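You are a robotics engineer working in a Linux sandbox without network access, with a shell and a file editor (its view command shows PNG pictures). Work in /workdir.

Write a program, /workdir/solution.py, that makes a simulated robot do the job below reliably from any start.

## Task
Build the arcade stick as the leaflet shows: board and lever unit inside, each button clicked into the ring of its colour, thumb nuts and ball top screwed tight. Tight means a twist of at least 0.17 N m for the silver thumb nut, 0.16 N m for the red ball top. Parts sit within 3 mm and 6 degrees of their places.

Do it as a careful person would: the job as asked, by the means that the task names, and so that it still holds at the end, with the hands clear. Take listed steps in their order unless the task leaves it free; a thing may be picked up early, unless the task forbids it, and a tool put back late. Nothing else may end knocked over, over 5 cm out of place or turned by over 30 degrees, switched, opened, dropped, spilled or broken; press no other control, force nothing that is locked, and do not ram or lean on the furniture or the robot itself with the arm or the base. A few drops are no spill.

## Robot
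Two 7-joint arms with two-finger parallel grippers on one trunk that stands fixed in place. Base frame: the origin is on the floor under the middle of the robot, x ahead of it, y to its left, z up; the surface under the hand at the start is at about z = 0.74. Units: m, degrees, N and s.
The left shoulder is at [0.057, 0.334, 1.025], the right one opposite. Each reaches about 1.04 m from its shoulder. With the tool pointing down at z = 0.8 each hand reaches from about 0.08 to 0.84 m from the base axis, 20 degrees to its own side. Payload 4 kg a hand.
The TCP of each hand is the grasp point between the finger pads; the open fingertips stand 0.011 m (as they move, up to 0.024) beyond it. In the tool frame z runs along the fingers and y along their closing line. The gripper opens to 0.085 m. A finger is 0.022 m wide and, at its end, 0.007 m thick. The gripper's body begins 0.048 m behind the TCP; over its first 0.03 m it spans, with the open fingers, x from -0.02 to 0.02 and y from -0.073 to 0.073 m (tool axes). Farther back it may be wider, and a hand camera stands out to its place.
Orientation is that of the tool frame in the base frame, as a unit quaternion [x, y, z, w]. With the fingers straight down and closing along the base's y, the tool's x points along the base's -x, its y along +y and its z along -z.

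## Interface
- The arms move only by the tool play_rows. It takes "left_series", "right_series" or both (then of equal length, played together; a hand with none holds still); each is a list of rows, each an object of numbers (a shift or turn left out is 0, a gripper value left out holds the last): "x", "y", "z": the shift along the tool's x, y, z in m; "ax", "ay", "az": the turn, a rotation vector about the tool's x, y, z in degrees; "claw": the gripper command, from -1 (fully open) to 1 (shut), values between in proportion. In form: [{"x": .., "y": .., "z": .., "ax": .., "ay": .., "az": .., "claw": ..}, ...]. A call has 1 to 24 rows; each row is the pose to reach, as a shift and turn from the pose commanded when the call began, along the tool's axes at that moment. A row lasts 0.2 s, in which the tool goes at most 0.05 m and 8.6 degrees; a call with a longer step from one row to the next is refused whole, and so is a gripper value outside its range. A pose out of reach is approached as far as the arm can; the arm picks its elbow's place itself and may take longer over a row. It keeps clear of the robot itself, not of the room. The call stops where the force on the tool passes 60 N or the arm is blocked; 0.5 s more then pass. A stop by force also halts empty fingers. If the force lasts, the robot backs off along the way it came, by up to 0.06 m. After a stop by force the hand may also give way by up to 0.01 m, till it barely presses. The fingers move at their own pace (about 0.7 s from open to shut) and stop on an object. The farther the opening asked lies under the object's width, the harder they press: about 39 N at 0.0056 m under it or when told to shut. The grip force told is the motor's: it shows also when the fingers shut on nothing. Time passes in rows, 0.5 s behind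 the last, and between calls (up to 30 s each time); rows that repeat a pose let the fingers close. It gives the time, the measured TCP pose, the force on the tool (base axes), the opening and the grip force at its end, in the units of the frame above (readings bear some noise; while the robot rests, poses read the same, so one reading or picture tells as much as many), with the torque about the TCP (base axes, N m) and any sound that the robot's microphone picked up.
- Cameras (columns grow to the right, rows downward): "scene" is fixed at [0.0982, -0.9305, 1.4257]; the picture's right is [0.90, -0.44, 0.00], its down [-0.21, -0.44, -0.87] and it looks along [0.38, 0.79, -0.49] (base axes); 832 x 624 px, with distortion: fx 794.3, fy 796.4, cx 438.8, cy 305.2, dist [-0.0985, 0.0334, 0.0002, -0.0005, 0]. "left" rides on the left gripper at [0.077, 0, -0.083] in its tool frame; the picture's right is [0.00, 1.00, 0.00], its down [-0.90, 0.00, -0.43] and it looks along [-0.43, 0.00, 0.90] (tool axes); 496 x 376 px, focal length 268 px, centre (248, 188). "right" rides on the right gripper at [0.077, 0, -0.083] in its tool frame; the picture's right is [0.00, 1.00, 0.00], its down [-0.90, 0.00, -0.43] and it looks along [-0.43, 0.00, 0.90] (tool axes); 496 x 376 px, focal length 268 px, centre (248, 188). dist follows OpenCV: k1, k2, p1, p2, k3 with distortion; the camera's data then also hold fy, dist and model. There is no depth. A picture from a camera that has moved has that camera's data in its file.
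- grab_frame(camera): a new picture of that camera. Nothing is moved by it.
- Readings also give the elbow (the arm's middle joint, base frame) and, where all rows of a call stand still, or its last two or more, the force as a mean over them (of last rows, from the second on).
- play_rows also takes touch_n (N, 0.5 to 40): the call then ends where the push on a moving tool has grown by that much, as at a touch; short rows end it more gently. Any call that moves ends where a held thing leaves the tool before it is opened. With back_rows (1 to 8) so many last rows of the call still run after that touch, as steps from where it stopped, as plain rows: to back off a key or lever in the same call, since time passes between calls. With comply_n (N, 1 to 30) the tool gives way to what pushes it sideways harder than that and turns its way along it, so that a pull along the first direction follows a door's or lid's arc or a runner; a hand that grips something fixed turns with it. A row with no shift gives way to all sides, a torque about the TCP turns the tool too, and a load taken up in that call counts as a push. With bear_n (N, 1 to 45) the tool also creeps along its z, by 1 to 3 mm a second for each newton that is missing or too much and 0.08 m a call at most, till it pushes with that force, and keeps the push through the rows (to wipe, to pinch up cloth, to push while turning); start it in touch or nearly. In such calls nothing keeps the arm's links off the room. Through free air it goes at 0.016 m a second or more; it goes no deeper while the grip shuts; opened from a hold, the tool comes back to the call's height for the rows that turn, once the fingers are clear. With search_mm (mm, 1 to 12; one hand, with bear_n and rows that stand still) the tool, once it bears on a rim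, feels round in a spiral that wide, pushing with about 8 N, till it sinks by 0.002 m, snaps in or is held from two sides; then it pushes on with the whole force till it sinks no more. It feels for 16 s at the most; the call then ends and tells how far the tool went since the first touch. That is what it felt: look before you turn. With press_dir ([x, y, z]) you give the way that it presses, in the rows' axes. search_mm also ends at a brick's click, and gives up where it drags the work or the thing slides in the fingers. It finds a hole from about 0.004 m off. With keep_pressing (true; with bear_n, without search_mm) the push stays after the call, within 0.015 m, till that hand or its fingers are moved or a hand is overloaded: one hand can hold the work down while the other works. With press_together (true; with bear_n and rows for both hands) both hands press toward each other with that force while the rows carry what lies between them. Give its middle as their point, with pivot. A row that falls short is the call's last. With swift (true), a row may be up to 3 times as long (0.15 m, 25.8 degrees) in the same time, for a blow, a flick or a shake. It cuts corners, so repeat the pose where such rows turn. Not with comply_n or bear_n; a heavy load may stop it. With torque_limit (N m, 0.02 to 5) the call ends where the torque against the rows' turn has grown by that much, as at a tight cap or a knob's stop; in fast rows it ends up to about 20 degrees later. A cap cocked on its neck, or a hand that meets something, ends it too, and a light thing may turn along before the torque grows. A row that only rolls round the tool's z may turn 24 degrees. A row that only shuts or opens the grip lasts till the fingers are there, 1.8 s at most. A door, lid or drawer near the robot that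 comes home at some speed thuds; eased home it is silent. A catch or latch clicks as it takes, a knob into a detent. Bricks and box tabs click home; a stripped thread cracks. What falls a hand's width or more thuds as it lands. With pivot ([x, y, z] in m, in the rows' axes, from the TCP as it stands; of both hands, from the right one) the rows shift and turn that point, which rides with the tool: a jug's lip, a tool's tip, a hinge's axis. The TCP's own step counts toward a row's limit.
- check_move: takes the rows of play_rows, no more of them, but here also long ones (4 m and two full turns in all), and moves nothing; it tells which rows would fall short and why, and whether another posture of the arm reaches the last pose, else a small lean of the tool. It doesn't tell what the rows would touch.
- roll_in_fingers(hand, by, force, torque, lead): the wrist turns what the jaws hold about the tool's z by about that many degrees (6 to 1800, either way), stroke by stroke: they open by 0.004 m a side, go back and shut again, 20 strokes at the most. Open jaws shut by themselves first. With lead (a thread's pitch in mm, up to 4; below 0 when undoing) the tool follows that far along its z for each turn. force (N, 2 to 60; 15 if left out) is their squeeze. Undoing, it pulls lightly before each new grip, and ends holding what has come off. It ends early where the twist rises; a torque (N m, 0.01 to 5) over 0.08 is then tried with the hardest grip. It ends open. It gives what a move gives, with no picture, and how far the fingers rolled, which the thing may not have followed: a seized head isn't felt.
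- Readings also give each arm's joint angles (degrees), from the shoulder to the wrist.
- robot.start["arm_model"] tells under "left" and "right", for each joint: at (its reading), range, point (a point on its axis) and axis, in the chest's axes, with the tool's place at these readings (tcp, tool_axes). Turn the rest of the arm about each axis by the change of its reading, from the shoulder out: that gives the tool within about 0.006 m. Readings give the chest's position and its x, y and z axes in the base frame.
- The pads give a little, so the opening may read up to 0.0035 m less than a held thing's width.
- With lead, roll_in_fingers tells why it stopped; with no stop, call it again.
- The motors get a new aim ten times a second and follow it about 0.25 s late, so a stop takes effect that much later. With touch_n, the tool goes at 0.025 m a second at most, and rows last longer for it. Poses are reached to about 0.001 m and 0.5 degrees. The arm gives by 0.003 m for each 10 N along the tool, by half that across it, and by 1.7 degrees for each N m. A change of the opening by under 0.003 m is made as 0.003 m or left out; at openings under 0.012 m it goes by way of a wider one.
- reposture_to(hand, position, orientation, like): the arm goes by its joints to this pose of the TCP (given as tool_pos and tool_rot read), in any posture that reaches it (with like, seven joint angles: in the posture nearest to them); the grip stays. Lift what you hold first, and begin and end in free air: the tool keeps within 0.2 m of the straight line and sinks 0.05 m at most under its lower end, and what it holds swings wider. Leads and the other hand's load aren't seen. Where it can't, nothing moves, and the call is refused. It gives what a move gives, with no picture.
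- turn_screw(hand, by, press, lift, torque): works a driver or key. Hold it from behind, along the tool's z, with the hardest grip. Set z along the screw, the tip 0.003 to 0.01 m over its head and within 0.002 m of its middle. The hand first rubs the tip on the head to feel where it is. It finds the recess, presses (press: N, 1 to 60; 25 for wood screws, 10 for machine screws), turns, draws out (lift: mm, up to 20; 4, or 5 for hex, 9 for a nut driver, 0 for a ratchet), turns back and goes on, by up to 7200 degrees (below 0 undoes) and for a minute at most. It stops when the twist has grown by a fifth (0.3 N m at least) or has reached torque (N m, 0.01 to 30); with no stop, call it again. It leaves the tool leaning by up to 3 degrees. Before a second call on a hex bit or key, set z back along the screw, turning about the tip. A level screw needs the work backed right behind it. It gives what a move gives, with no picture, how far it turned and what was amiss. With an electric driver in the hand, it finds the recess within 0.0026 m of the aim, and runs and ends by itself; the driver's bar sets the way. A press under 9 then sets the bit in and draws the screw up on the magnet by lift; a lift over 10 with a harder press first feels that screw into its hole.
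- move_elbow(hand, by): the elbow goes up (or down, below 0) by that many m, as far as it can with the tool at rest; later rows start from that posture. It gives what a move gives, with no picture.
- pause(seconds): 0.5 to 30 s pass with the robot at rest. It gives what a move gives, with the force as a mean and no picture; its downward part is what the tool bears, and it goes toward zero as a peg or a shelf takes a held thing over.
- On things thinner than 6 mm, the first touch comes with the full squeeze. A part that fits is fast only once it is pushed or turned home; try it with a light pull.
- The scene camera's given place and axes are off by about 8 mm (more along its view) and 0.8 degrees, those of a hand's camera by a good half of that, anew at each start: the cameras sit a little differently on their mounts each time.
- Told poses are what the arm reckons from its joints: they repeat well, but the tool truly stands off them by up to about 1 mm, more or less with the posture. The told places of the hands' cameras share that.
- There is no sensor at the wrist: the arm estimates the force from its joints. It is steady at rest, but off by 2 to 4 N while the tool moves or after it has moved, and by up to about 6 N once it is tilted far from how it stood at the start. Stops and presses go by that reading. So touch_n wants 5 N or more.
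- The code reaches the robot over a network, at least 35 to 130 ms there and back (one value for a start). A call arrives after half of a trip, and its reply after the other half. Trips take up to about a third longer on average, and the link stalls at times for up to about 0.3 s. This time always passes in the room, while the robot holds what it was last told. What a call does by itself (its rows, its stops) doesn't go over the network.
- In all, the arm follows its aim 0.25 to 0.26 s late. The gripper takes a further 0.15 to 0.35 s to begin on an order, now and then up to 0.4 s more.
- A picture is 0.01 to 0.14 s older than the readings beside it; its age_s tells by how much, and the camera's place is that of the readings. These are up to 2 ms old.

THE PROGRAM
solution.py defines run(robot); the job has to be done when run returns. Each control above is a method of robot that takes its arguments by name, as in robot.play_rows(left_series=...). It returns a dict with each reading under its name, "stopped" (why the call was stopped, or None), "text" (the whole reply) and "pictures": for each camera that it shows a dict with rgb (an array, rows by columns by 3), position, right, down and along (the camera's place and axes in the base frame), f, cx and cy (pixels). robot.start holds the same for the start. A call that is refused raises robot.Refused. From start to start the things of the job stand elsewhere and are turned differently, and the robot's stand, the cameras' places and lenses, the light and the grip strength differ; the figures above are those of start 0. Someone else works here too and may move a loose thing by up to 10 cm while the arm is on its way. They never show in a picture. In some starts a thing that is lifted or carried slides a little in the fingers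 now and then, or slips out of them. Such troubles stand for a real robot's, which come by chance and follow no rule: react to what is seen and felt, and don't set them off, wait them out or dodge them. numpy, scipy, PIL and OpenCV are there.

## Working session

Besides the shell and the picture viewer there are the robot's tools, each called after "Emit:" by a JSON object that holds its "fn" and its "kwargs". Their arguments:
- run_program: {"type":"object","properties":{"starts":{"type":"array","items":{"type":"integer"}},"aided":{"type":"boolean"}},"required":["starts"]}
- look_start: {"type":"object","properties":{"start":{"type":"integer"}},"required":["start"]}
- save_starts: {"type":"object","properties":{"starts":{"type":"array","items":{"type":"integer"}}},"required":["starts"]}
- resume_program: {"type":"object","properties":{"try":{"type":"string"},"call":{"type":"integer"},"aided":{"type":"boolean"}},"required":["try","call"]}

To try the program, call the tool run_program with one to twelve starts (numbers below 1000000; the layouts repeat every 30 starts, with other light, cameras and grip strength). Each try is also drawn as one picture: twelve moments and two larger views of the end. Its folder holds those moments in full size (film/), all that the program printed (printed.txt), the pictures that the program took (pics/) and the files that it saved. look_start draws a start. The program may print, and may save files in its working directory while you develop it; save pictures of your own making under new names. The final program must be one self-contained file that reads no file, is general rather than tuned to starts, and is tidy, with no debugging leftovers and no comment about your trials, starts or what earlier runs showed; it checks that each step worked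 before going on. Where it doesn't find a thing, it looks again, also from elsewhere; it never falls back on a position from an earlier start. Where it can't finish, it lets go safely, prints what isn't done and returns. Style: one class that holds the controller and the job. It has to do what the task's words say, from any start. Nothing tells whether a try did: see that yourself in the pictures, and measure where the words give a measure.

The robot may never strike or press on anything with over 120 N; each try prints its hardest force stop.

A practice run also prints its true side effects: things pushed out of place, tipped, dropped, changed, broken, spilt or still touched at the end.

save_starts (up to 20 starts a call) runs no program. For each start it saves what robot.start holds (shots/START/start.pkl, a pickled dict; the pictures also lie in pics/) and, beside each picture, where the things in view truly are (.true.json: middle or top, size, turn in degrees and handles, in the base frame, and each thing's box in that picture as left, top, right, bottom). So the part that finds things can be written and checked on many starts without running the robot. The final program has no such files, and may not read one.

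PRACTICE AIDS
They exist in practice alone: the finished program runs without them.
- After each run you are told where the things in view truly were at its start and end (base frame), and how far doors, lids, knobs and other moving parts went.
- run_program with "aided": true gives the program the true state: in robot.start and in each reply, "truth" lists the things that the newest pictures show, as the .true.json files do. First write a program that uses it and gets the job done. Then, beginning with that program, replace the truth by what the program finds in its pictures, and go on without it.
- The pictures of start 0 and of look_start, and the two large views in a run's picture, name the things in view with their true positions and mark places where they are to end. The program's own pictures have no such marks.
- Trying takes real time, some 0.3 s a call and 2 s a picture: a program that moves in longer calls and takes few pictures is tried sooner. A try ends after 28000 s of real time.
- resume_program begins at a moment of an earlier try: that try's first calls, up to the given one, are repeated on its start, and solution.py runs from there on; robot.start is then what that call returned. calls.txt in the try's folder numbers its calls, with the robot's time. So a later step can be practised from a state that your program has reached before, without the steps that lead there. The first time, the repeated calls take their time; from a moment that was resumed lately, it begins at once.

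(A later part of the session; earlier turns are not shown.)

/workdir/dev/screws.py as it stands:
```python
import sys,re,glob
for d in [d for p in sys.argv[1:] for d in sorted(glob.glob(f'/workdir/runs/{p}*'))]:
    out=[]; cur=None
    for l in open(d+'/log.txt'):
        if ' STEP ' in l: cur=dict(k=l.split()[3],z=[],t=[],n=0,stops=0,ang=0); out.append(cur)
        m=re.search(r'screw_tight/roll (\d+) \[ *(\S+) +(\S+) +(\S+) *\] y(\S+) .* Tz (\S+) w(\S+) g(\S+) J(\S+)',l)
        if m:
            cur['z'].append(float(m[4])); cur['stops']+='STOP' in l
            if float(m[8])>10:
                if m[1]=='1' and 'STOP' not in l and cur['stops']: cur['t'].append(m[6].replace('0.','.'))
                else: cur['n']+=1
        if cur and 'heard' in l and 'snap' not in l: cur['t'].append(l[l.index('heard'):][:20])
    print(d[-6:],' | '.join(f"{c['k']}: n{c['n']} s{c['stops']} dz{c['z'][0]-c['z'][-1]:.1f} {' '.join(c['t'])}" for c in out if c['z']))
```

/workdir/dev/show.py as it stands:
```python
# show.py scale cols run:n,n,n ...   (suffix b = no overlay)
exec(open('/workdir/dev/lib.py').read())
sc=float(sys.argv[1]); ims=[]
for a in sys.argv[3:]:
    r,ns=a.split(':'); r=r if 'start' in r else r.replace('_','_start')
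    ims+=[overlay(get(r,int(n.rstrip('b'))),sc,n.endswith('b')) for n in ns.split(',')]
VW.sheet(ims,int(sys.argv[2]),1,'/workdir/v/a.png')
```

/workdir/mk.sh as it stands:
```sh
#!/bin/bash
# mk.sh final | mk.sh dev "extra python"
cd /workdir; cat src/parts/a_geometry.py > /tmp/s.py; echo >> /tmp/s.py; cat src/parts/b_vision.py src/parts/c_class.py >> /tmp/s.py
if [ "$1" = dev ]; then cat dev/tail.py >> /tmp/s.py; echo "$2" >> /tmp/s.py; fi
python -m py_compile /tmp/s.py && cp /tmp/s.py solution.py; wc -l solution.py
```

Emit:
{"fn": "run_program", "kwargs": {"starts": [120,121,122,128,129,130,132,133,135,144,146,147]}}

```text
start 120: the program ran to its end; ended at 1182 s after 684 calls; force stops 0; side effects: none; picture: runs/024_start120/film.png
truly, at the start (base frame, m): arcade stick case middle [0.662, 0.246, 0.774], turned -95.0 degrees; encoder board middle [0.542, 0.486, 0.745], turned 58.0 degrees; lever unit middle [0.551, 0.667, 0.78], turned -63.0 degrees; top panel middle [0.732, 0.568, 0.764], turned -90.0 degrees; shaft cover middle [0.524, 0.012, 0.754], turned -73.0 degrees; dust washer middle [0.688, -0.016, 0.754], turned -90.0 degrees; silver thumb nut middle [0.501, 0.394, 0.746], turned 180.0 degrees; silver thumb nut middle [0.498, 0.074, 0.746], turned 87.0 degrees; silver thumb nut middle [0.479, 0.028, 0.746], turned -56.0 degrees; silver thumb nut middle [0.679, 0.07, 0.746], turned 117.0 degrees; red arcade button middle [0.532, 0.321, 0.755], turned 169.0 degrees; yellow arcade button middle [0.426, -0.041, 0.755], turned 93.0 degrees; green arcade button middle [0.636, -0.278, 0.755], turned -26.0 degrees; blue arcade button middle [0.538, -0.034, 0.755], turned 177.0 degrees; red arcade button middle [0.501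, 0.143, 0.755], turned 158.0 degrees; yellow arcade button middle [0.491, -0.264, 0.755], turned 13.0 degrees
truly, at the end (base frame, m): arcade stick case middle [0.648, 0.25, 0.774], turned -95.0 degrees; top panel middle [0.647, 0.25, 0.794], turned -95.0 degrees; shaft cover middle [0.647, 0.328, 0.806], turned -139.0 degrees; dust washer middle [0.647, 0.329, 0.798], turned -65.0 degrees; silver thumb nut middle [0.737, 0.365, 0.803], turned 35.0 degrees; silver thumb nut middle [0.714, 0.12, 0.803], turned 6.0 degrees; silver thumb nut middle [0.559, 0.134, 0.803], turned -78.0 degrees; silver thumb nut middle [0.582, 0.379, 0.803], turned 90.0 degrees; red arcade button middle [0.654, 0.258, 0.792], turned 162.0 degrees; yellow arcade button middle [0.664, 0.218, 0.792], turned 161.0 degrees; green arcade button middle [0.622, 0.183, 0.792], turned 1.0 degrees; blue arcade button middle [0.653, 0.14, 0.792], turned -112.0 degrees; red arcade button middle [0.615, 0.261, 0.792], turned 170.0 degrees; yellow arcade button middle [0.625, 0.221, 0.792], turned -165.0 degrees; green arcade button middle [0.66, 0.179, 0.792], turned 66.0 degrees; blue arcade button middle [0.614, 0.144, 0.792], turned -99.0 degrees
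[680 1175s] The arcade stick is built.

start 121: the program ran to its end; ended at 1224 s after 719 calls; force stops 0; side effects: none; picture: runs/024_start121/film.png
truly, at the start (base frame, m): arcade stick case middle [0.573, 0.195, 0.774], turned -87.0 degrees; encoder board middle [0.405, 0.43, 0.745], turned -112.0 degrees; lever unit middle [0.401, 0.614, 0.78], turned -78.0 degrees; top panel middle [0.595, 0.535, 0.764], turned -82.0 degrees; shaft cover middle [0.417, 0.084, 0.754], turned -180.0 degrees; dust washer middle [0.658, -0.011, 0.754], turned -65.0 degrees; silver thumb nut middle [0.357, 0.33, 0.746], turned -93.0 degrees; silver thumb nut middle [0.418, 0.014, 0.746], turned 170.0 degrees; silver thumb nut middle [0.507, -0.001, 0.746], turned -102.0 degrees; silver thumb nut middle [0.549, -0.121, 0.746], turned 105.0 degrees; red arcade button middle [0.49, -0.186, 0.755], turned -172.0 degrees; yellow arcade button middle [0.551, -0.063, 0.755], turned 56.0 degrees; green arcade button middle [0.408, -0.224, 0.755], turned -134.0 degrees; blue arcade button middle [0.445, -0.06, 0.755], turned -5.0 degrees; red arcade button middle [0.609, -0.303, 0.755], turned 112.0 degrees; yellow arcade button middle [0.59, 0.003, 0.755], turned 99.0 degrees
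truly, at the end (base frame, m): arcade stick case middle [0.573, 0.196, 0.774], turned -87.0 degrees; top panel middle [0.574, 0.196, 0.794], turned -87.0 degrees; shaft cover middle [0.562, 0.274, 0.806], turned -154.0 degrees; dust washer middle [0.562, 0.274, 0.798], turned -41.0 degrees; silver thumb nut middle [0.646, 0.322, 0.803], turned -139.0 degrees; silver thumb nut middle [0.657, 0.076, 0.803], turned 158.0 degrees; silver thumb nut middle [0.501, 0.069, 0.803], turned -125.0 degrees; silver thumb nut middle [0.49, 0.315, 0.803], turned 111.0 degrees; red arcade button middle [0.579, 0.205, 0.792], turned -141.0 degrees; yellow arcade button middle [0.556, 0.165, 0.792], turned 69.0 degrees; green arcade button middle [0.597, 0.127, 0.792], turned -123.0 degrees; blue arcade button middle [0.595, 0.088, 0.792], turned 15.0 degrees; red arcade button middle [0.54, 0.203, 0.792], turned 149.0 degrees; yellow arcade button middle [0.595, 0.166, 0.792], turned 132.0 degrees; green arcade button middle [0.558, 0.126, 0.792], turned -56.0 degrees; blue arcade button middle [0.556, 0.087, 0.792], turned -144.0 degrees
[715 1215s] The arcade stick is built.

start 122: the program ran to its end; ended at 1232 s after 710 calls; force stops 0; side effects: none; picture: runs/024_start122/film.png
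truly, at the start (base frame, m): arcade stick case middle [0.607, 0.258, 0.774], turned -84.0 degrees; encoder board middle [0.439, 0.497, 0.745], turned -83.0 degrees; lever unit middle [0.427, 0.663, 0.78], turned -25.0 degrees; top panel middle [0.621, 0.562, 0.764], turned -82.0 degrees; shaft cover middle [0.751, -0.064, 0.754], turned 119.0 degrees; dust washer middle [0.624, 0.068, 0.754], turned -73.0 degrees; silver thumb nut middle [0.408, 0.332, 0.746], turned -36.0 degrees; silver thumb nut middle [0.554, 0.042, 0.746], turned 68.0 degrees; silver thumb nut middle [0.741, 0.305, 0.746], turned -4.0 degrees; silver thumb nut middle [0.473, 0.216, 0.746], turned 138.0 degrees; red arcade button middle [0.595, -0.091, 0.755], turned 68.0 degrees; yellow arcade button middle [0.486, 0.031, 0.755], turned 132.0 degrees; green arcade button middle [0.427, 0.145, 0.755], turned -174.0 degrees; blue arcade button middle [0.605, -0.007, 0.755], turned -5.0 degrees; red arcade button middle [0.805, 0.044, 0.755], turned -61.0 degrees; yellow arcade button middle [0.548, -0.309, 0.755], turned 61.0 degrees
truly, at the end (base frame, m): arcade stick case middle [0.608, 0.258, 0.774], turned -84.0 degrees; top panel middle [0.608, 0.259, 0.794], turned -84.0 degrees; shaft cover middle [0.591, 0.335, 0.806], turned 122.0 degrees; dust washer middle [0.591, 0.335, 0.798], turned -39.0 degrees; silver thumb nut middle [0.671, 0.389, 0.803], turned -74.0 degrees; silver thumb nut middle [0.544, 0.127, 0.803], turned 37.0 degrees; silver thumb nut middle [0.516, 0.372, 0.803], turned -53.0 degrees; silver thumb nut middle [0.699, 0.145, 0.803], turned 92.0 degrees; red arcade button middle [0.613, 0.268, 0.792], turned 101.0 degrees; yellow arcade button middle [0.631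, 0.23, 0.792], turned 161.0 degrees; green arcade button middle [0.635, 0.192, 0.792], turned -154.0 degrees; blue arcade button middle [0.597, 0.148, 0.792], turned 21.0 degrees; red arcade button middle [0.574, 0.263, 0.792], turned -43.0 degrees; yellow arcade button middle [0.592, 0.226, 0.792], turned -180.0 degrees; green arcade button middle [0.596, 0.187, 0.792], turned -83.0 degrees; blue arcade button middle [0.636, 0.152, 0.792], turned -111.0 degrees
[526 918s] Trying again: the blue button is not where it was.
[585 1001s] Trying again: the washer slid in the fingers.
[600 1026s] Trying again: the washer is not where it was.
[612 1047s] Trying again: the washer is not where it was.
[706 1224s] The arcade stick is built.

start 128: the program ran to its end; ended at 1188 s after 692 calls; force stops 0; side effects: none; picture: runs/024_start128/film.png
truly, at the start (base frame, m): arcade stick case middle [0.649, 0.235, 0.774], turned -89.0 degrees; encoder board middle [0.461, 0.467, 0.745], turned 74.0 degrees; lever unit middle [0.472, 0.589, 0.78], turned 2.0 degrees; top panel middle [0.659, 0.563, 0.764], turned -94.0 degrees; shaft cover middle [0.719, -0.017, 0.754], turned -93.0 degrees; dust washer middle [0.576, 0.041, 0.754], turned -97.0 degrees; silver thumb nut middle [0.488, 0.257, 0.746], turned 121.0 degrees; silver thumb nut middle [0.489, 0.317, 0.746], turned 8.0 degrees; silver thumb nut middle [0.496, 0.054, 0.746], turned 178.0 degrees; silver thumb nut middle [0.521, -0.138, 0.746], turned -133.0 degrees; red arcade button middle [0.433, 0.296, 0.755], turned 158.0 degrees; yellow arcade button middle [0.746, -0.163, 0.755], turned 170.0 degrees; green arcade button middle [0.558, -0.078, 0.755], turned 168.0 degrees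; blue arcade button middle [0.462, -0.087, 0.755], turned 106.0 degrees; red arcade button middle [0.446, 0.04, 0.755], turned -173.0 degrees; yellow arcade button middle [0.516, -0.285, 0.755], turned 61.0 degrees
truly, at the end (base frame, m): arcade stick case middle [0.638, 0.239, 0.774], turned -90.0 degrees; top panel middle [0.637, 0.24, 0.794], turned -90.0 degrees; shaft cover middle [0.629, 0.318, 0.806], turned -75.0 degrees; dust washer middle [0.629, 0.318, 0.798], turned -66.0 degrees; silver thumb nut middle [0.717, 0.117, 0.803], turned 78.0 degrees; silver thumb nut middle [0.715, 0.363, 0.803], turned -38.0 degrees; silver thumb nut middle [0.561, 0.116, 0.803], turned 152.0 degrees; silver thumb nut middle [0.559, 0.362, 0.803], turned -134.0 degrees; red arcade button middle [0.643, 0.248, 0.792], turned 160.0 degrees; yellow arcade button middle [0.618, 0.209, 0.792], turned -137.0 degrees; green arcade button middle [0.618, 0.17, 0.792], turned 170.0 degrees; blue arcade button middle [0.654, 0.131, 0.792], turned 132.0 degrees; red arcade button middle [0.604, 0.248, 0.792], turned -115.0 degrees; yellow arcade button middle [0.657, 0.209, 0.792], turned 94.0 degrees; green arcade button middle [0.657, 0.17, 0.792], turned -83.0 degrees; blue arcade button middle [0.615, 0.131, 0.792], turned -151.0 degrees
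[688 1180s] The arcade stick is built.

start 129: the program ran to its end; ended at 1113 s after 654 calls; force stops 0; side effects: none; picture: runs/024_start129/film.png
truly, at the start (base frame, m): arcade stick case middle [0.556, 0.266, 0.774], turned -82.0 degrees; encoder board middle [0.387, 0.489, 0.745], turned -78.0 degrees; lever unit middle [0.383, 0.63, 0.78], turned -10.0 degrees; top panel middle [0.538, 0.61, 0.764], turned -84.0 degrees; shaft cover middle [0.554, -0.229, 0.754], turned 160.0 degrees; dust washer middle [0.735, 0.096, 0.754], turned -79.0 degrees; silver thumb nut middle [0.319, 0.509, 0.746], turned -3.0 degrees; silver thumb nut middle [0.396, 0.331, 0.746], turned -177.0 degrees; silver thumb nut middle [0.417, 0.083, 0.746], turned 129.0 degrees; silver thumb nut middle [0.393, 0.188, 0.746], turned -90.0 degrees; red arcade button middle [0.476, 0.028, 0.755], turned -19.0 degrees; yellow arcade button middle [0.533, -0.061, 0.755], turned 50.0 degrees; green arcade button middle [0.362, 0.047, 0.755], turned -123.0 degrees; blue arcade button middle [0.398, -0.076, 0.755], turned -112.0 degrees; red arcade button middle [0.54, -0.15, 0.755], turned 125.0 degrees; yellow arcade button middle [0.655, 0.035, 0.755], turned 13.0 degrees
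truly, at the end (base frame, m): arcade stick case middle [0.557, 0.266, 0.774], turned -82.0 degrees; top panel middle [0.558, 0.267, 0.794], turned -82.0 degrees; shaft cover middle [0.538, 0.342, 0.806], turned -153.0 degrees; dust washer middle [0.538, 0.342, 0.798], turned -63.0 degrees; silver thumb nut middle [0.618, 0.399, 0.803], turned -74.0 degrees; silver thumb nut middle [0.651, 0.155, 0.803], turned 147.0 degrees; silver thumb nut middle [0.463, 0.378, 0.803], turned 112.0 degrees; silver thumb nut middle [0.496, 0.134, 0.803], turned -126.0 degrees; red arcade button middle [0.563, 0.276, 0.792], turned 11.0 degrees; yellow arcade button middle [0.582, 0.239, 0.792], turned 113.0 degrees; green arcade button middle [0.548, 0.195, 0.792], turned -121.0 degrees; blue arcade button middle [0.55, 0.156, 0.792], turned -167.0 degrees; red arcade button middle [0.524, 0.271, 0.792], turned 65.0 degrees; yellow arcade button middle [0.543, 0.234, 0.792], turned -19.0 degrees; green arcade button middle [0.587, 0.2, 0.792], turned 14.0 degrees; blue arcade button middle [0.588, 0.161, 0.792], turned -75.0 degrees
[651 1106s] The arcade stick is built.

start 130: the program ran to its end; ended at 1274 s after 728 calls; force stops 0; side effects: none; picture: runs/024_start130/film.png
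truly, at the start (base frame, m): arcade stick case middle [0.675, 0.201, 0.774], turned -98.0 degrees; encoder board middle [0.583, 0.501, 0.745], turned 157.0 degrees; lever unit middle [0.583, 0.681, 0.78], turned -173.0 degrees; top panel middle [0.751, 0.511, 0.764], turned -103.0 degrees; shaft cover middle [0.606, 0.014, 0.754], turned 96.0 degrees; dust washer middle [0.725, -0.024, 0.754], turned -70.0 degrees; silver thumb nut middle [0.552, 0.274, 0.746], turned -117.0 degrees; silver thumb nut middle [0.538, 0.408, 0.746], turned 99.0 degrees; silver thumb nut middle [0.503, 0.342, 0.746], turned 3.0 degrees; silver thumb nut middle [0.81, 0.16, 0.746], turned 141.0 degrees; red arcade button middle [0.65, -0.003, 0.755], turned 165.0 degrees; yellow arcade button middle [0.488, 0.005, 0.755], turned 67.0 degrees; green arcade button middle [0.685, -0.18, 0.755], turned -52.0 degrees; blue arcade button middle [0.782, -0.113, 0.755], turned 107.0 degrees; red arcade button middle [0.481, -0.124, 0.755], turned -60.0 degrees; yellow arcade button middle [0.577, -0.054, 0.755], turned 142.0 degrees
truly, at the end (base frame, m): arcade stick case middle [0.639, 0.214, 0.774], turned -98.0 degrees; top panel middle [0.639, 0.215, 0.794], turned -98.0 degrees; shaft cover middle [0.643, 0.293, 0.806], turned 109.0 degrees; dust washer middle [0.643, 0.293, 0.798], turned -47.0 degrees; silver thumb nut middle [0.544, 0.104, 0.803], turned 178.0 degrees; silver thumb nut middle [0.699, 0.081, 0.803], turned 45.0 degrees; silver thumb nut middle [0.734, 0.325, 0.803], turned -33.0 degrees; silver thumb nut middle [0.58, 0.347, 0.803], turned 109.0 degrees; red arcade button middle [0.607, 0.228, 0.792], turned 180.0 degrees; yellow arcade button middle [0.654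, 0.182, 0.792], turned 88.0 degrees; green arcade button middle [0.648, 0.143, 0.792], turned 1.0 degrees; blue arcade button middle [0.6, 0.111, 0.792], turned -70.0 degrees; red arcade button middle [0.646, 0.222, 0.792], turned -20.0 degrees; yellow arcade button middle [0.615, 0.187, 0.792], turned -78.0 degrees; green arcade button middle [0.61, 0.149, 0.792], turned 22.0 degrees; blue arcade button middle [0.639, 0.105, 0.792], turned 128.0 degrees
[121 182s] Trying again: the ball is not where it was.
[724 1265s] The arcade stick is built.

start 132: the program ran to its end; ended at 1244 s after 687 calls; force stops 0; side effects: none; picture: runs/024_start132/film.png
truly, at the start (base frame, m): arcade stick case middle [0.544, 0.221, 0.774], turned -86.0 degrees; encoder board middle [0.431, 0.428, 0.745], turned -97.0 degrees; lever unit middle [0.369, 0.636, 0.78], turned -169.0 degrees; top panel middle [0.549, 0.539, 0.764], turned -95.0 degrees; shaft cover middle [0.705, -0.127, 0.754], turned -140.0 degrees; dust washer middle [0.633, -0.009, 0.754], turned -72.0 degrees; silver thumb nut middle [0.334, 0.557, 0.746], turned -70.0 degrees; silver thumb nut middle [0.386, 0.119, 0.746], turned -79.0 degrees; silver thumb nut middle [0.359, -0.104, 0.746], turned 99.0 degrees; silver thumb nut middle [0.34, 0.216, 0.746], turned 144.0 degrees; red arcade button middle [0.499, -0.039, 0.755], turned -168.0 degrees; yellow arcade button middle [0.454, -0.287, 0.755], turned -98.0 degrees; green arcade button middle [0.391, -0.22, 0.755], turned -25.0 degrees; blue arcade button middle [0.639, -0.308, 0.755], turned -154.0 degrees; red arcade button middle [0.73, -0.227, 0.755], turned 139.0 degrees; yellow arcade button middle [0.491, -0.224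, 0.755], turned -156.0 degrees
truly, at the end (base frame, m): arcade stick case middle [0.544, 0.22, 0.774], turned -87.0 degrees; top panel middle [0.544, 0.221, 0.794], turned -86.0 degrees; shaft cover middle [0.531, 0.298, 0.806], turned -142.0 degrees; dust washer middle [0.531, 0.298, 0.798], turned -48.0 degrees; silver thumb nut middle [0.629, 0.102, 0.803], turned -172.0 degrees; silver thumb nut middle [0.473, 0.093, 0.803], turned -120.0 degrees; silver thumb nut middle [0.459, 0.339, 0.803], turned 107.0 degrees; silver thumb nut middle [0.614, 0.348, 0.803], turned 126.0 degrees; red arcade button middle [0.549, 0.229, 0.792], turned -146.0 degrees; yellow arcade button middle [0.527, 0.189, 0.792], turned 20.0 degrees; green arcade button middle [0.529, 0.15, 0.792], turned 19.0 degrees; blue arcade button middle [0.528, 0.111, 0.792], turned -126.0 degrees; red arcade button middle [0.51, 0.227, 0.792], turned 167.0 degrees; yellow arcade button middle [0.566, 0.191, 0.792], turned -40.0 degrees; green arcade button middle [0.568, 0.152, 0.792], turned -125.0 degrees; blue arcade button middle [0.567, 0.113, 0.792], turned -71.0 degrees
[78 127s] Trying again: the panel is not where it was.
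[461 867s] Trying again: the red button is not where it was.
[683 1235s] The arcade stick is built.

start 133: the program ran to its end; ended at 198 s after 102 calls; force stops 0; side effects: none; picture: runs/024_start133/film.png
truly, at the start (base frame, m): arcade stick case middle [0.65, 0.181, 0.774], turned -86.0 degrees; encoder board middle [0.629, 0.688, 0.745], turned -24.0 degrees; lever unit middle [0.511, 0.484, 0.78], turned 0.0 degrees; top panel middle [0.671, 0.513, 0.764], turned -94.0 degrees; shaft cover middle [0.547, -0.256, 0.754], turned -128.0 degrees; dust washer middle [0.737, -0.039, 0.754], turned -82.0 degrees; silver thumb nut middle [0.497, 0.262, 0.746], turned 3.0 degrees; silver thumb nut middle [0.435, -0.055, 0.746], turned -117.0 degrees; silver thumb nut middle [0.463, 0.149, 0.746], turned 20.0 degrees; silver thumb nut middle [0.487, 0.074, 0.746], turned 74.0 degrees; red arcade button middle [0.698, -0.097, 0.755], turned 60.0 degrees; yellow arcade button middle [0.688, -0.203, 0.755], turned -119.0 degrees; green arcade button middle [0.545, -0.149, 0.755], turned 100.0 degrees; blue arcade button middle [0.599, -0.295, 0.755], turned -163.0 degrees; red arcade button middle [0.435, 0.347, 0.755], turned 143.0 degrees; yellow arcade button middle [0.468, -0.3, 0.755], turned -7.0 degrees
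truly, at the end (base frame, m): 
[35 63s] Trying again: the case is not where it was.
[36 67s] Trying again: the board slipped out of the fingers.
[100 191s] Stopped: no board is to be seen. Not done: board, lever, panel, nut, nut, nut, nut, white button, white button, red button, yellow button, green button, blue button, red button, yellow button, green button, blue button, cover, washer, ball.

start 135: the program ran to its end; ended at 1192 s after 685 calls; force stops 0; side effects: none; picture: runs/024_start135/film.png
truly, at the start (base frame, m): arcade stick case middle [0.584, 0.264, 0.774], turned 92.0 degrees; encoder board middle [0.379, 0.525, 0.745], turned 7.0 degrees; lever unit middle [0.365, 0.65, 0.78], turned 31.0 degrees; top panel middle [0.537, 0.581, 0.764], turned -84.0 degrees; shaft cover middle [0.475, -0.017, 0.754], turned -18.0 degrees; dust washer middle [0.53, 0.017, 0.754], turned -92.0 degrees; silver thumb nut middle [0.377, 0.447, 0.746], turned 101.0 degrees; silver thumb nut middle [0.434, 0.338, 0.746], turned 79.0 degrees; silver thumb nut middle [0.394, 0.089, 0.746], turned -164.0 degrees; silver thumb nut middle [0.367, 0.23, 0.746], turned -155.0 degrees; red arcade button middle [0.733, 0.003, 0.755], turned -173.0 degrees; yellow arcade button middle [0.444, 0.111, 0.755], turned -25.0 degrees; green arcade button middle [0.599, -0.007, 0.755], turned -54.0 degrees; blue arcade button middle [0.445, -0.134, 0.755], turned 44.0 degrees; red arcade button middle [0.386, 0.297, 0.755], turned -151.0 degrees; yellow arcade button middle [0.408, 0.171, 0.755], turned 157.0 degrees
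truly, at the end (base frame, m): arcade stick case middle [0.585, 0.264, 0.774], turned 92.0 degrees; top panel middle [0.585, 0.264, 0.794], turned 92.0 degrees; shaft cover middle [0.596, 0.187, 0.806], turned 1.0 degrees; dust washer middle [0.596, 0.187, 0.798], turned -68.0 degrees; silver thumb nut middle [0.502, 0.384, 0.803], turned 32.0 degrees; silver thumb nut middle [0.658, 0.391, 0.803], turned 46.0 degrees; silver thumb nut middle [0.668, 0.145, 0.803], turned 177.0 degrees; silver thumb nut middle [0.512, 0.138, 0.803], turned 145.0 degrees; red arcade button middle [0.618, 0.258, 0.792], turned -144.0 degrees; yellow arcade button middle [0.602, 0.296, 0.792], turned -28.0 degrees; green arcade button middle [0.562, 0.333, 0.792], turned -23.0 degrees; blue arcade button middle [0.603, 0.374, 0.792], turned 84.0 degrees; red arcade button middle [0.579, 0.256, 0.792], turned -152.0 degrees; yellow arcade button middle [0.563, 0.294, 0.792], turned 178.0 degrees; green arcade button middle [0.601, 0.335, 0.792], turned 109.0 degrees; blue arcade button middle [0.564, 0.372, 0.792], turned -140.0 degrees
[336 665s] Trying again: the white button is not where it was.
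[347 686s] Trying again: the white button is not where it was.
[358 706s] Trying again: the white button is not where it was.
[366 723s] Trying again: the left hand was held up on its way.
[377 744s] Trying again: the white button is not where it was.
[681 1184s] The arcade stick is built.

start 144: the program ran to its end; ended at 1265 s after 739 calls; force stops 0; side effects: none; picture: runs/024_start144/film.png
truly, at the start (base frame, m): arcade stick case middle [0.627, 0.09, 0.774], turned -90.0 degrees; encoder board middle [0.459, 0.307, 0.745], turned -106.0 degrees; lever unit middle [0.49, 0.526, 0.78], turned -43.0 degrees; top panel middle [0.668, 0.432, 0.764], turned -91.0 degrees; shaft cover middle [0.748, -0.119, 0.754], turned 61.0 degrees; dust washer middle [0.669, -0.153, 0.754], turned -99.0 degrees; silver thumb nut middle [0.537, 0.34, 0.746], turned -37.0 degrees; silver thumb nut middle [0.764, 0.05, 0.746], turned 84.0 degrees; silver thumb nut middle [0.441, 0.204, 0.746], turned 149.0 degrees; silver thumb nut middle [0.431, -0.232, 0.746], turned 168.0 degrees; red arcade button middle [0.489, -0.069, 0.755], turned -147.0 degrees; yellow arcade button middle [0.499, -0.158, 0.755], turned 44.0 degrees; green arcade button middle [0.483, -0.356, 0.755], turned -147.0 degrees; blue arcade button middle [0.735, -0.249, 0.755], turned -22.0 degrees; red arcade button middle [0.583, -0.115, 0.755], turned 133.0 degrees; yellow arcade button middle [0.484, -0.235, 0.755], turned -177.0 degrees
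truly, at the end (base frame, m): arcade stick case middle [0.592, 0.11, 0.774], turned -91.0 degrees; top panel middle [0.591, 0.111, 0.794], turned -91.0 degrees; shaft cover middle [0.584, 0.188, 0.806], turned 56.0 degrees; dust washer middle [0.585, 0.189, 0.798], turned -82.0 degrees; silver thumb nut middle [0.668, -0.014, 0.803], turned -105.0 degrees; silver thumb nut middle [0.515, 0.234, 0.803], turned 14.0 degrees; silver thumb nut middle [0.671, 0.232, 0.803], turned 119.0 degrees; silver thumb nut middle [0.512, -0.012, 0.803], turned 135.0 degrees; red arcade button middle [0.597, 0.119, 0.792], turned -124.0 degrees; yellow arcade button middle [0.611, 0.08, 0.792], turned 79.0 degrees; green arcade button middle [0.61, 0.041, 0.792], turned -156.0 degrees; blue arcade button middle [0.606, 0.002, 0.792], turned 9.0 degrees; red arcade button middle [0.558, 0.119, 0.792], turned 124.0 degrees; yellow arcade button middle [0.572, 0.08, 0.792], turned -147.0 degrees; green arcade button middle [0.571, 0.041, 0.792], turned -149.0 degrees; blue arcade button middle [0.567, 0.002, 0.792], turned -147.0 degrees
[736 1258s] The arcade stick is built.

start 146: the program ran to its end; ended at 1319 s after 779 calls; force stops 0; side effects: none; picture: runs/024_start146/film.png
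truly, at the start (base frame, m): arcade stick case middle [0.625, 0.144, 0.774], turned -90.0 degrees; encoder board middle [0.448, 0.4, 0.745], turned -37.0 degrees; lever unit middle [0.45, 0.597, 0.78], turned -177.0 degrees; top panel middle [0.616, 0.476, 0.764], turned -81.0 degrees; shaft cover middle [0.717, -0.156, 0.754], turned 67.0 degrees; dust washer middle [0.776, -0.079, 0.754], turned -57.0 degrees; silver thumb nut middle [0.622, -0.113, 0.746], turned 12.0 degrees; silver thumb nut middle [0.446, 0.144, 0.746], turned 108.0 degrees; silver thumb nut middle [0.409, 0.224, 0.746], turned -58.0 degrees; silver thumb nut middle [0.476, 0.096, 0.746], turned 2.0 degrees; red arcade button middle [0.526, -0.261, 0.755], turned 155.0 degrees; yellow arcade button middle [0.692, -0.088, 0.755], turned -174.0 degrees; green arcade button middle [0.721, -0.205, 0.755], turned -99.0 degrees; blue arcade button middle [0.566, -0.34, 0.755], turned 40.0 degrees; red arcade button middle [0.513, -0.126, 0.755], turned -105.0 degrees; yellow arcade button middle [0.476, 0.038, 0.755], turned 130.0 degrees
truly, at the end (base frame, m): arcade stick case middle [0.602, 0.154, 0.774], turned -90.0 degrees; top panel middle [0.601, 0.155, 0.794], turned -90.0 degrees; shaft cover middle [0.594, 0.232, 0.806], turned 75.0 degrees; dust washer middle [0.594, 0.232, 0.798], turned -32.0 degrees; silver thumb nut middle [0.525, 0.277, 0.803], turned 1.0 degrees; silver thumb nut middle [0.679, 0.031, 0.803], turned 74.0 degrees; silver thumb nut middle [0.681, 0.277, 0.803], turned -91.0 degrees; silver thumb nut middle [0.523, 0.031, 0.803], turned 149.0 degrees; red arcade button middle [0.568, 0.163, 0.792], turned -174.0 degrees; yellow arcade button middle [0.582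, 0.124, 0.792], turned -105.0 degrees; green arcade button middle [0.582, 0.085, 0.792], turned 7.0 degrees; blue arcade button middle [0.578, 0.046, 0.792], turned 72.0 degrees; red arcade button middle [0.607, 0.163, 0.792], turned -75.0 degrees; yellow arcade button middle [0.621, 0.124, 0.792], turned -163.0 degrees; green arcade button middle [0.621, 0.085, 0.792], turned -126.0 degrees; blue arcade button middle [0.617, 0.046, 0.792], turned -109.0 degrees
[225 420s] Trying again: the nut sits askew in the fingers.
[246 453s] Trying again: the nut sits askew in the fingers.
[266 483s] Trying again: the nut sits askew in the fingers.
[775 1311s] The arcade stick is built.

start 147: the program ran to its end; ended at 1037 s after 616 calls; force stops 0; side effects: none; picture: runs/024_start147/film.png
truly, at the start (base frame, m): arcade stick case middle [0.627, 0.201, 0.774], turned -94.0 degrees; encoder board middle [0.456, 0.358, 0.745], turned 4.0 degrees; lever unit middle [0.453, 0.586, 0.78], turned 96.0 degrees; top panel middle [0.637, 0.583, 0.764], turned -93.0 degrees; shaft cover middle [0.753, 0.018, 0.754], turned 30.0 degrees; dust washer middle [0.569, 0.023, 0.754], turned -96.0 degrees; silver thumb nut middle [0.659, 0.451, 0.746], turned 179.0 degrees; silver thumb nut middle [0.452, 0.515, 0.746], turned -62.0 degrees; silver thumb nut middle [0.515, -0.065, 0.746], turned -69.0 degrees; silver thumb nut middle [0.427, 0.285, 0.746], turned 147.0 degrees; red arcade button middle [0.379, -0.215, 0.755], turned -154.0 degrees; yellow arcade button middle [0.408, 0.151, 0.755], turned 140.0 degrees; green arcade button middle [0.821, -0.049, 0.755], turned -54.0 degrees; blue arcade button middle [0.407, 0.074, 0.755], turned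 -67.0 degrees; red arcade button middle [0.478, 0.178, 0.755], turned 86.0 degrees; yellow arcade button middle [0.66, -0.192, 0.755], turned 49.0 degrees
truly, at the end (base frame, m): arcade stick case middle [0.628, 0.201, 0.774], turned -94.0 degrees; lever unit middle [0.625, 0.28, 0.79], turned 86.0 degrees; top panel middle [0.629, 0.202, 0.794], turned -93.0 degrees; shaft cover middle [0.753, 0.018, 0.754], turned 30.0 degrees; dust washer middle [0.569, 0.023, 0.754], turned -96.0 degrees; silver thumb nut middle [0.558, 0.329, 0.803], turned 124.0 degrees; silver thumb nut middle [0.698, 0.074, 0.803], turned -160.0 degrees; silver thumb nut middle [0.543, 0.083, 0.803], turned -99.0 degrees; silver thumb nut middle [0.713, 0.319, 0.803], turned 120.0 degrees; red arcade button middle [0.596, 0.212, 0.792], turned -149.0 degrees; yellow arcade button middle [0.647, 0.169, 0.792], turned -165.0 degrees; green arcade button middle [0.821, -0.049, 0.755], turned -54.0 degrees; blue arcade button middle [0.638, 0.092, 0.792], turned -52.0 degrees; red arcade button middle [0.635, 0.209, 0.792], turned 93.0 degrees; yellow arcade button middle [0.66, -0.192, 0.755], turned 49.0 degrees; green arcade button middle [0.644, 0.131, 0.792], turned 9.0 degrees
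[571 941s] Trying again: the yellow button is not where it was.
[573 947s] Trying again: the left hand was held up on its way.
[580 961s] Trying again: the left hand was held up on its way.
[588 977s] Trying again: the left hand was held up on its way.
[596 994s] Trying again: the left hand was held up on its way.
[604 1011s] Trying again: the left hand was held up on its way.
[612 1028s] Trying again: the left hand was held up on its way.
[612 1028s] Stopped: the trouble does not pass. Not done: yellow button, green button, blue button, cover, washer, ball.
```

```bash
cd /workdir; ./mk.sh final >/dev/null; cp solution.py keep_final_024.py; python dev/screws.py 024 | cut -c1-260; python dev/show.py 1 3 024_133:35 024_132:78,461 024_135:336 024_147:571 024_122:526,600 024_130:121 024_146:225
```

```text
art120 3: n8 s1 dz5.2 .04 -.05 .42 .42 .43 | 4: n8 s1 dz4.9 .15 -.07 .4 .42 .61 | 5: n8 s1 dz4.5 .12 -.11 .57 .41 .49 | 6: n8 s1 dz5.0 .49 .42 .26 .23 -.12 .33 .47 .35 | 19: n6 s1 dz5.7 .65 .88
art121 3: n9 s3 dz4.9 -.27 -.1 -.21 -.26 -.23 -.27 -.23 -.13 -.27 -.33 -.24 -.43 -.22 -.14 -.21 -.25 -.26 -.12 -.23 -.16 -.28 -.21 -.22 -.32 -.27 -.18 -.17 .18 .24 | 4: n8 s3 dz3.3 -.38 -.01 -.2 -.09 -.36 -.28 -.31 -.28 -.31 -.21 -.37 -.46 -.18 -.13 -.26 -.36 
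art122 3: n8 s1 dz3.5 .04 -.08 .52 .47 | 4: n8 s1 dz5.0 -.08 -.18 .45 .42 | 5: n8 s1 dz5.0 .09 .36 .48 .47 | 6: n9 s2 dz4.8 -.09 -.21 -.07 .08 .07 .0 .08 .01 -.04 .12 .05 -.02 .38 .57 | 19: n6 s1 dz4.6 .23 .79
art128 3: n8 s1 dz4.2 .09 .11 .38 .62 .7 | 4: n8 s1 dz3.8 .23 .04 .66 .55 | 5: n8 s1 dz5.0 .52 .5 .37 | 6: n10 s2 dz6.9 .24 .17 .35 .35 .51 .42 .26 .28 .03 .26 .49 .55 .18 .41 .46 .47 .33 .16 .01 .47 .56 .42 | 19: n6 s1 dz5.0 .87
art129 3: n8 s1 dz4.4 .02 -.16 .17 .31 .57 | 4: n8 s1 dz5.3 .23 .35 .41 | 5: n8 s1 dz4.1 .53 .5 | 6: n8 s1 dz4.2 .04 .13 .53 .59 | 19: n6 s1 dz3.8 .17 .53 .7
art130 3: n8 s1 dz4.9 -.02 -.2 .03 .15 .2 .48 | 4: n8 s1 dz3.5 -.05 .28 .54 | 5: n7 s1 dz4.6 .09 .02 .09 .06 .24 .14 .46 | 6: n8 s1 dz4.2 .0 -.07 .1 .24 .52 .39 | 19: n6 s1 dz4.7 .35 .54
art132 3: n8 s1 dz4.8 -.06 -.22 .25 .57 | 4: n8 s1 dz4.4 .06 -.18 .27 .34 .48 | 5: n8 s1 dz4.6 .33 -.03 -.08 .07 .37 .42 | 6: n8 s1 dz4.7 -.14 -.17 .56 .45 | 19: n6 s1 dz4.9 .24 .42 .97
art133 
art135 3: n8 s1 dz4.6 .35 .7 | 4: n7 s1 dz3.2 .05 -.18 .25 .35 .47 .49 | 5: n8 s1 dz5.2 .17 -.22 .4 .32 .54 | 6: n8 s1 dz5.1 -.13 .4 .47 .51 | 19: n6 s1 dz2.9 .81
art144 3: n8 s1 dz4.3 .11 -.06 .4 .5 | 4: n8 s1 dz4.6 .17 -.1 .39 .52 | 5: n8 s1 dz4.1 .45 .28 .11 .05 .24 .62 .6 | 6: n8 s1 dz4.7 .27 .0 .48 .64 | 19: n6 s1 dz3.5 .4 .58
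art146 3: n8 s1 dz4.4 .09 -.06 .27 .44 .48 .5 | 4: n8 s1 dz4.4 .13 .08 .42 .58 | 5: n8 s1 dz4.8 .21 .13 .59 .82 | 6: n8 s1 dz4.1 .24 -.01 .48 .57 | 19: n6 s1 dz3.6 .73
art147 3: n10 s3 dz4.9 .15 .02 .07 -.07 .08 .11 .04 .12 .2 .13 .02 .05 -.06 .11 .04 .01 -.04 .16 .14 .02 .12 .14 -.07 -.1 .36 .55 | 4: n8 s2 dz4.7 .06 -.01 .14 .13 .1 -.15 .02 .15 .0 .09 .05 -.01 -.05 -.25 .3 .31 .32 .32 .64 | 5: n8 s3 dz5.4 .07 .09 .06 -.06 -
```

View /workdir/v/a.png

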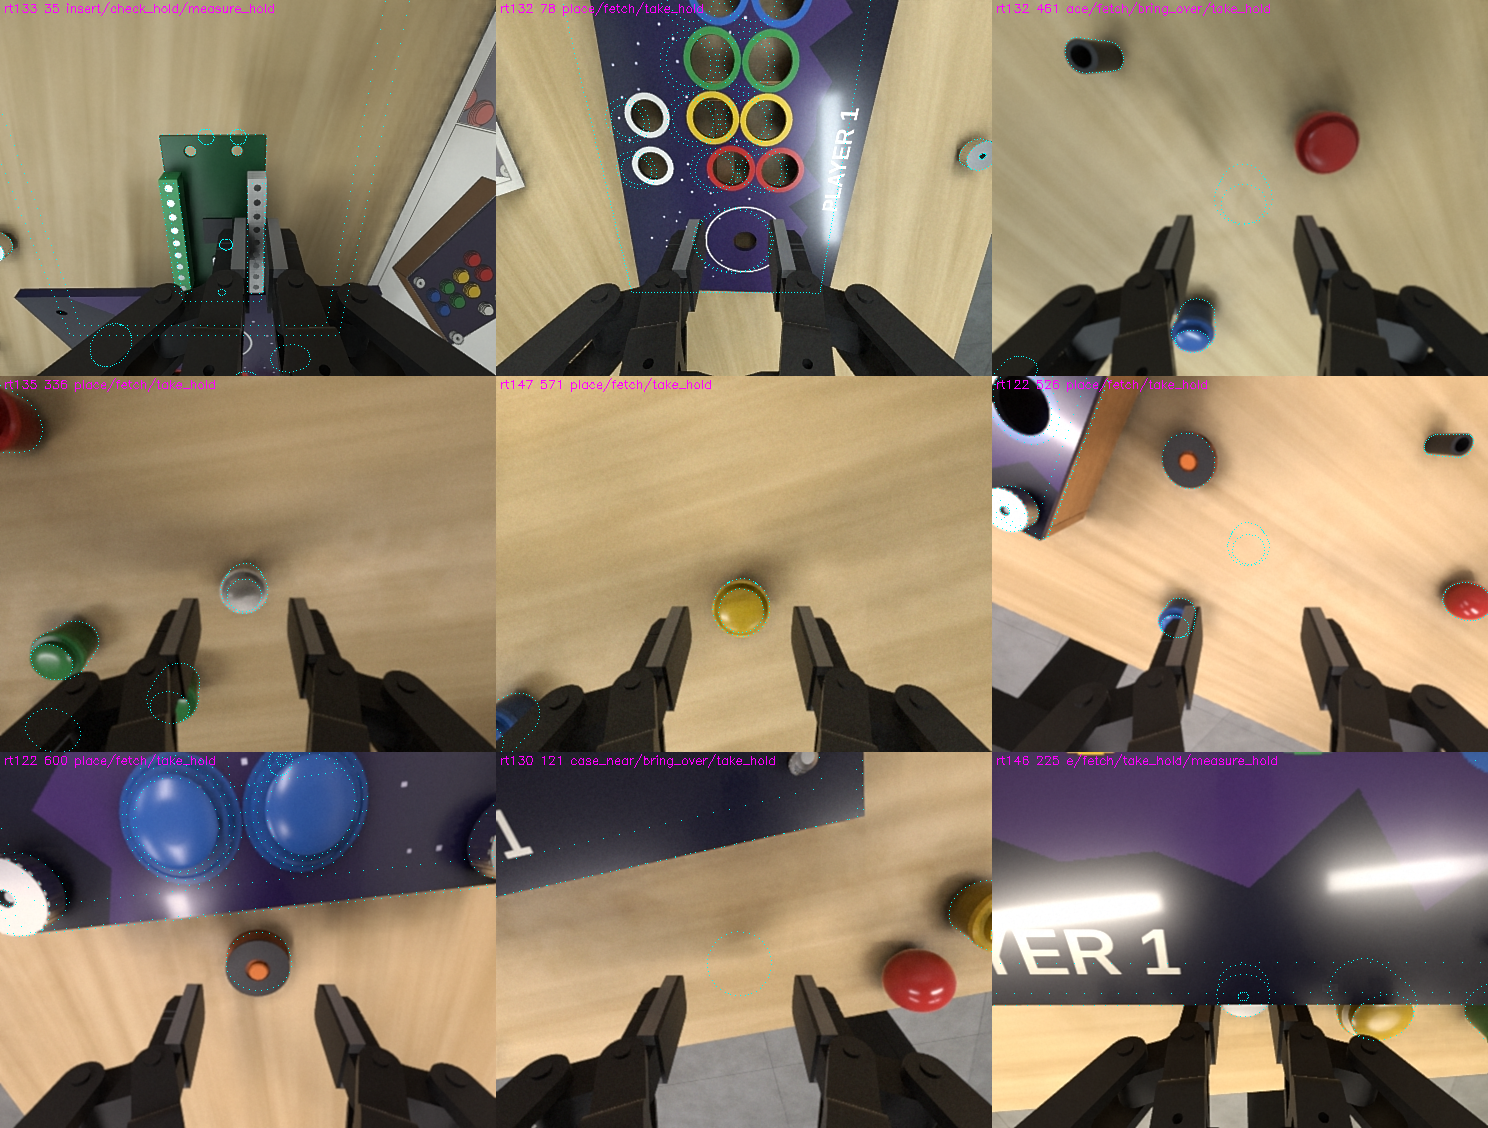

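```bash
cd /workdir && W=150 ./lg 024_133 18 36 'FIT|PRINT|STOP'; echo; W=150 ./lg 024_132 18 24 FIT; W=150 ./lg 024_132 76 90 FIT; echo; W=150 ./lg 024_135 334 390 'FIT|PRINT'; W=400 ./lg 024_135 366 366; W=150 ./lg 024_147 568 571;  W=420 ./lg 024_147 572 574; W=150 ./lg 024_122 581 625 'FIT|PRINT'; python dev/show.py 0.75 4 024_133:9,11,13,15,17,19,21,23
```

```text
18 23s FIT get_bearings/calibrate/mount_from_pads d [0. 0. 0.] at [490.2 720.3 970.3] yaw 120.00 n 60 sup 0.87 mount [-3.21 1.45 -1.24] [0. 0. 0.]
24 39s FIT get_bearings/calibrate_on_panel d [1.83 0.19 0.] r [0. 0. -0.69] at [671.83 512.19 762.] yaw -93.69 n 5125 sup 0.96 mount [0.11 0.46 -0.61]
26 52s FIT take/confirm d [0.77 -0.39 0.] r [0. 0. -0.21] at [630.56 686.86 740.] yaw -23.91 n 158 sup 0.99
28 54s FIT take/confirm d [-0.96 0.23 0.] r [0. 0. -0.04] at [629.6 687.09 740.] yaw -23.95 n 136 sup 0.97
32 58s FIT take/measure_hold d [0.3 0.2 -0.49] r [-0.1 -0.31 -0.06] at [0.74 -18.51 26.67] yaw 0.24 n 110 sup 0.79
35 63s FIT insert/check_hold/measure_hold d [0.17 0.14 -0.2] r [-0.2 0.64 -0.22] at [0.92 -18.37 26.47] yaw 0.02 n 111 sup 0.77
35 63s FIT insert/confirm d [-3.88 -0.25 0.08] r [0. 0. -0.19] at [646.14 180.24 740.08] yaw -86.24 n 109 sup 0.02
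35 63s PRINT Trying again: the case is not where it was.
36 67s l set_down/travel 17 [637.8 701.4 822.6] y-24 l1 e [0. -2.2 16.2] F [-1.7 -1.5 -0.6] Tz 0.06 w0.0 g34 J-112 STOP stopped in row 16 (left hand):
36 67s PRINT Trying again: the board slipped out of the fingers.

18 25s FIT get_bearings/calibrate/mount_from_pads d [0. 0. 0.] at [490. 719.8 970.3] yaw 120.00 n 60 sup 0.80 mount [4.03 0.45 -6.27] [0. 0. 0.]
24 42s FIT get_bearings/calibrate_on_panel d [-0.6 0.78 0.] r [0. 0. 1.02] at [549.4 538.78 762.] yaw -94.98 n 5596 sup 0.95 mount [0.27 -0.6 0.19] [-
76 123s FIT check_seat d [0.27 0.34 -0.09] r [-0.1 -0.12 0.06] at [531.78 298.09 750.39] yaw -86.34 n 140 sup 1.00
78 127s FIT take/confirm d [-3.03 -0.69 0.] r [0. 0. -0.22] at [546.38 538.09 762.] yaw -95.20 n 758 sup 0.19
88 150s FIT take/confirm d [0.06 -0.03 0.] r [0. 0. 0.01] at [535.7 538.47 762.] yaw -96.91 n 759 sup 0.96
90 152s FIT take/confirm d [0.06 -0.2 0.] r [0. 0. 0.02] at [535.76 538.27 762.] yaw -96.89 n 609 sup 0.95

336 665s FIT take/confirm d [-1.49 1.54 0.] at [640.32 -121.73 740.] yaw -0.00 n 76 sup 0.42
336 665s PRINT Trying again: the white button is not where it was.
347 686s FIT take/confirm d [-1.25 1.07 0.] at [640.36 -121.78 740.] yaw -0.00 n 76 sup 0.41
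347 686s PRINT Trying again: the white button is not where it was.
358 706s FIT take/confirm d [-1.82 0.7 0.] at [640.29 -122.34 740.] yaw -0.00 n 76 sup 0.38
358 706s PRINT Trying again: the white button is not where it was.
366 723s PRINT Trying again: the left hand was held up on its way.
377 744s FIT take/confirm d [-1.72 0.86 0.] at [640.14 -121.93 740.] yaw -0.00 n 76 sup 0.37
377 744s PRINT Trying again: the white button is not where it was.
388 764s FIT take/confirm d [-0.39 -0.1 0.] at [641.52 -122.95 740.] yaw -0.00 n 76 sup 0.57
366 723s l take/travel 12 [615.3 -104.3 939.1] y-137 l4 e [-23.8 19.1 59.7] F [1.7 -0.6 0.3] Tz 0.09 w41.2 g0 J-82
366 723s PRINT Trying again: the left hand was held up on its way.
568 940s l take/travel 13 [655.3 -190.5 877.8] y160 l20 e [0.3 -0.7 -0.3] F [0. 3.4 -3.4] Tz -0.13 w47.3 g0 J-14
570 941s l take/travel 5 [654.7 -190.1 812.6] y160 l20 e [-0. -0.2 -0.5] F [-1.4 3.5 -2.3] Tz 0.12 w47.3 g0 J-12
571 941s FIT take/confirm d [-2.28 0.95 0.] at [657.94 -190.93 740.] yaw -0.00 n 76 sup 0.41
571 941s PRINT Trying again: the yellow button is not where it was.
572 943s l look_around/look_from/travel/rise/move 5 [654.7 -189.2 939.7] y160 l20 e [-0. 0.7 -0.3] F [0.4 2.6 -2.8] Tz -0.05 w47.3 g0 J-17
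573 947s l look_around/look_from/travel 17 [609.7 -150.7 938.6] y87 l8 e [27.3 -23.8 -1.4] F [1.2 0.8 -1.2] Tz 0.01 w85.1 g0 J53
573 947s PRINT Trying again: the left hand was held up on its way.
574 951s l look_around/look_from/travel 9 [582.3 -127.2 939.6] y39 l0 e [-0.3 -0.2 -0.4] F [-0.9 1.6 -0.5] Tz -0.15 w85.1 g0 J106
582 997s FIT take/measure_hold d [0.14 0.18 0.] at [0.13 0.11 20.8] yaw 110.20 n 22 sup 0.64
585 1001s FIT insert/check_hold d [-0.14 -0.05 0.] at [-0.01 0.06 20.8] yaw 110.20 n 22 sup 0.32
585 1001s PRINT Trying again: the washer slid in the fingers.
600 1026s FIT take/confirm d [-0.96 1.72 0.] at [622.42 74.03 753.] yaw -0.00 n 34 sup 0.44
600 1026s PRINT Trying again: the washer is not where it was.
612 1047s FIT take/confirm d [-0.6 1.46 0.] at [622.55 74.17 753.] yaw -0.00 n 34 sup 0.44
612 1047s PRINT Trying again: the washer is not where it was.
624 1068s FIT take/confirm d [0.36 -0.34 0.] at [623.2 68.23 753.] yaw -0.00 n 34 sup 0.76Traceback (most recent call last):
  File "/workdir/dev/show.py", line 6, in <module>
    ims+=[overlay(get(r,int(n.rstrip('b'))),sc,n.endswith('b')) for n in ns.split(',')]
                  ~~~^^^^^^^^^^^^^^^^^^^^^^
  File "<string>", line 38, in get
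IndexError: list index out of range
```

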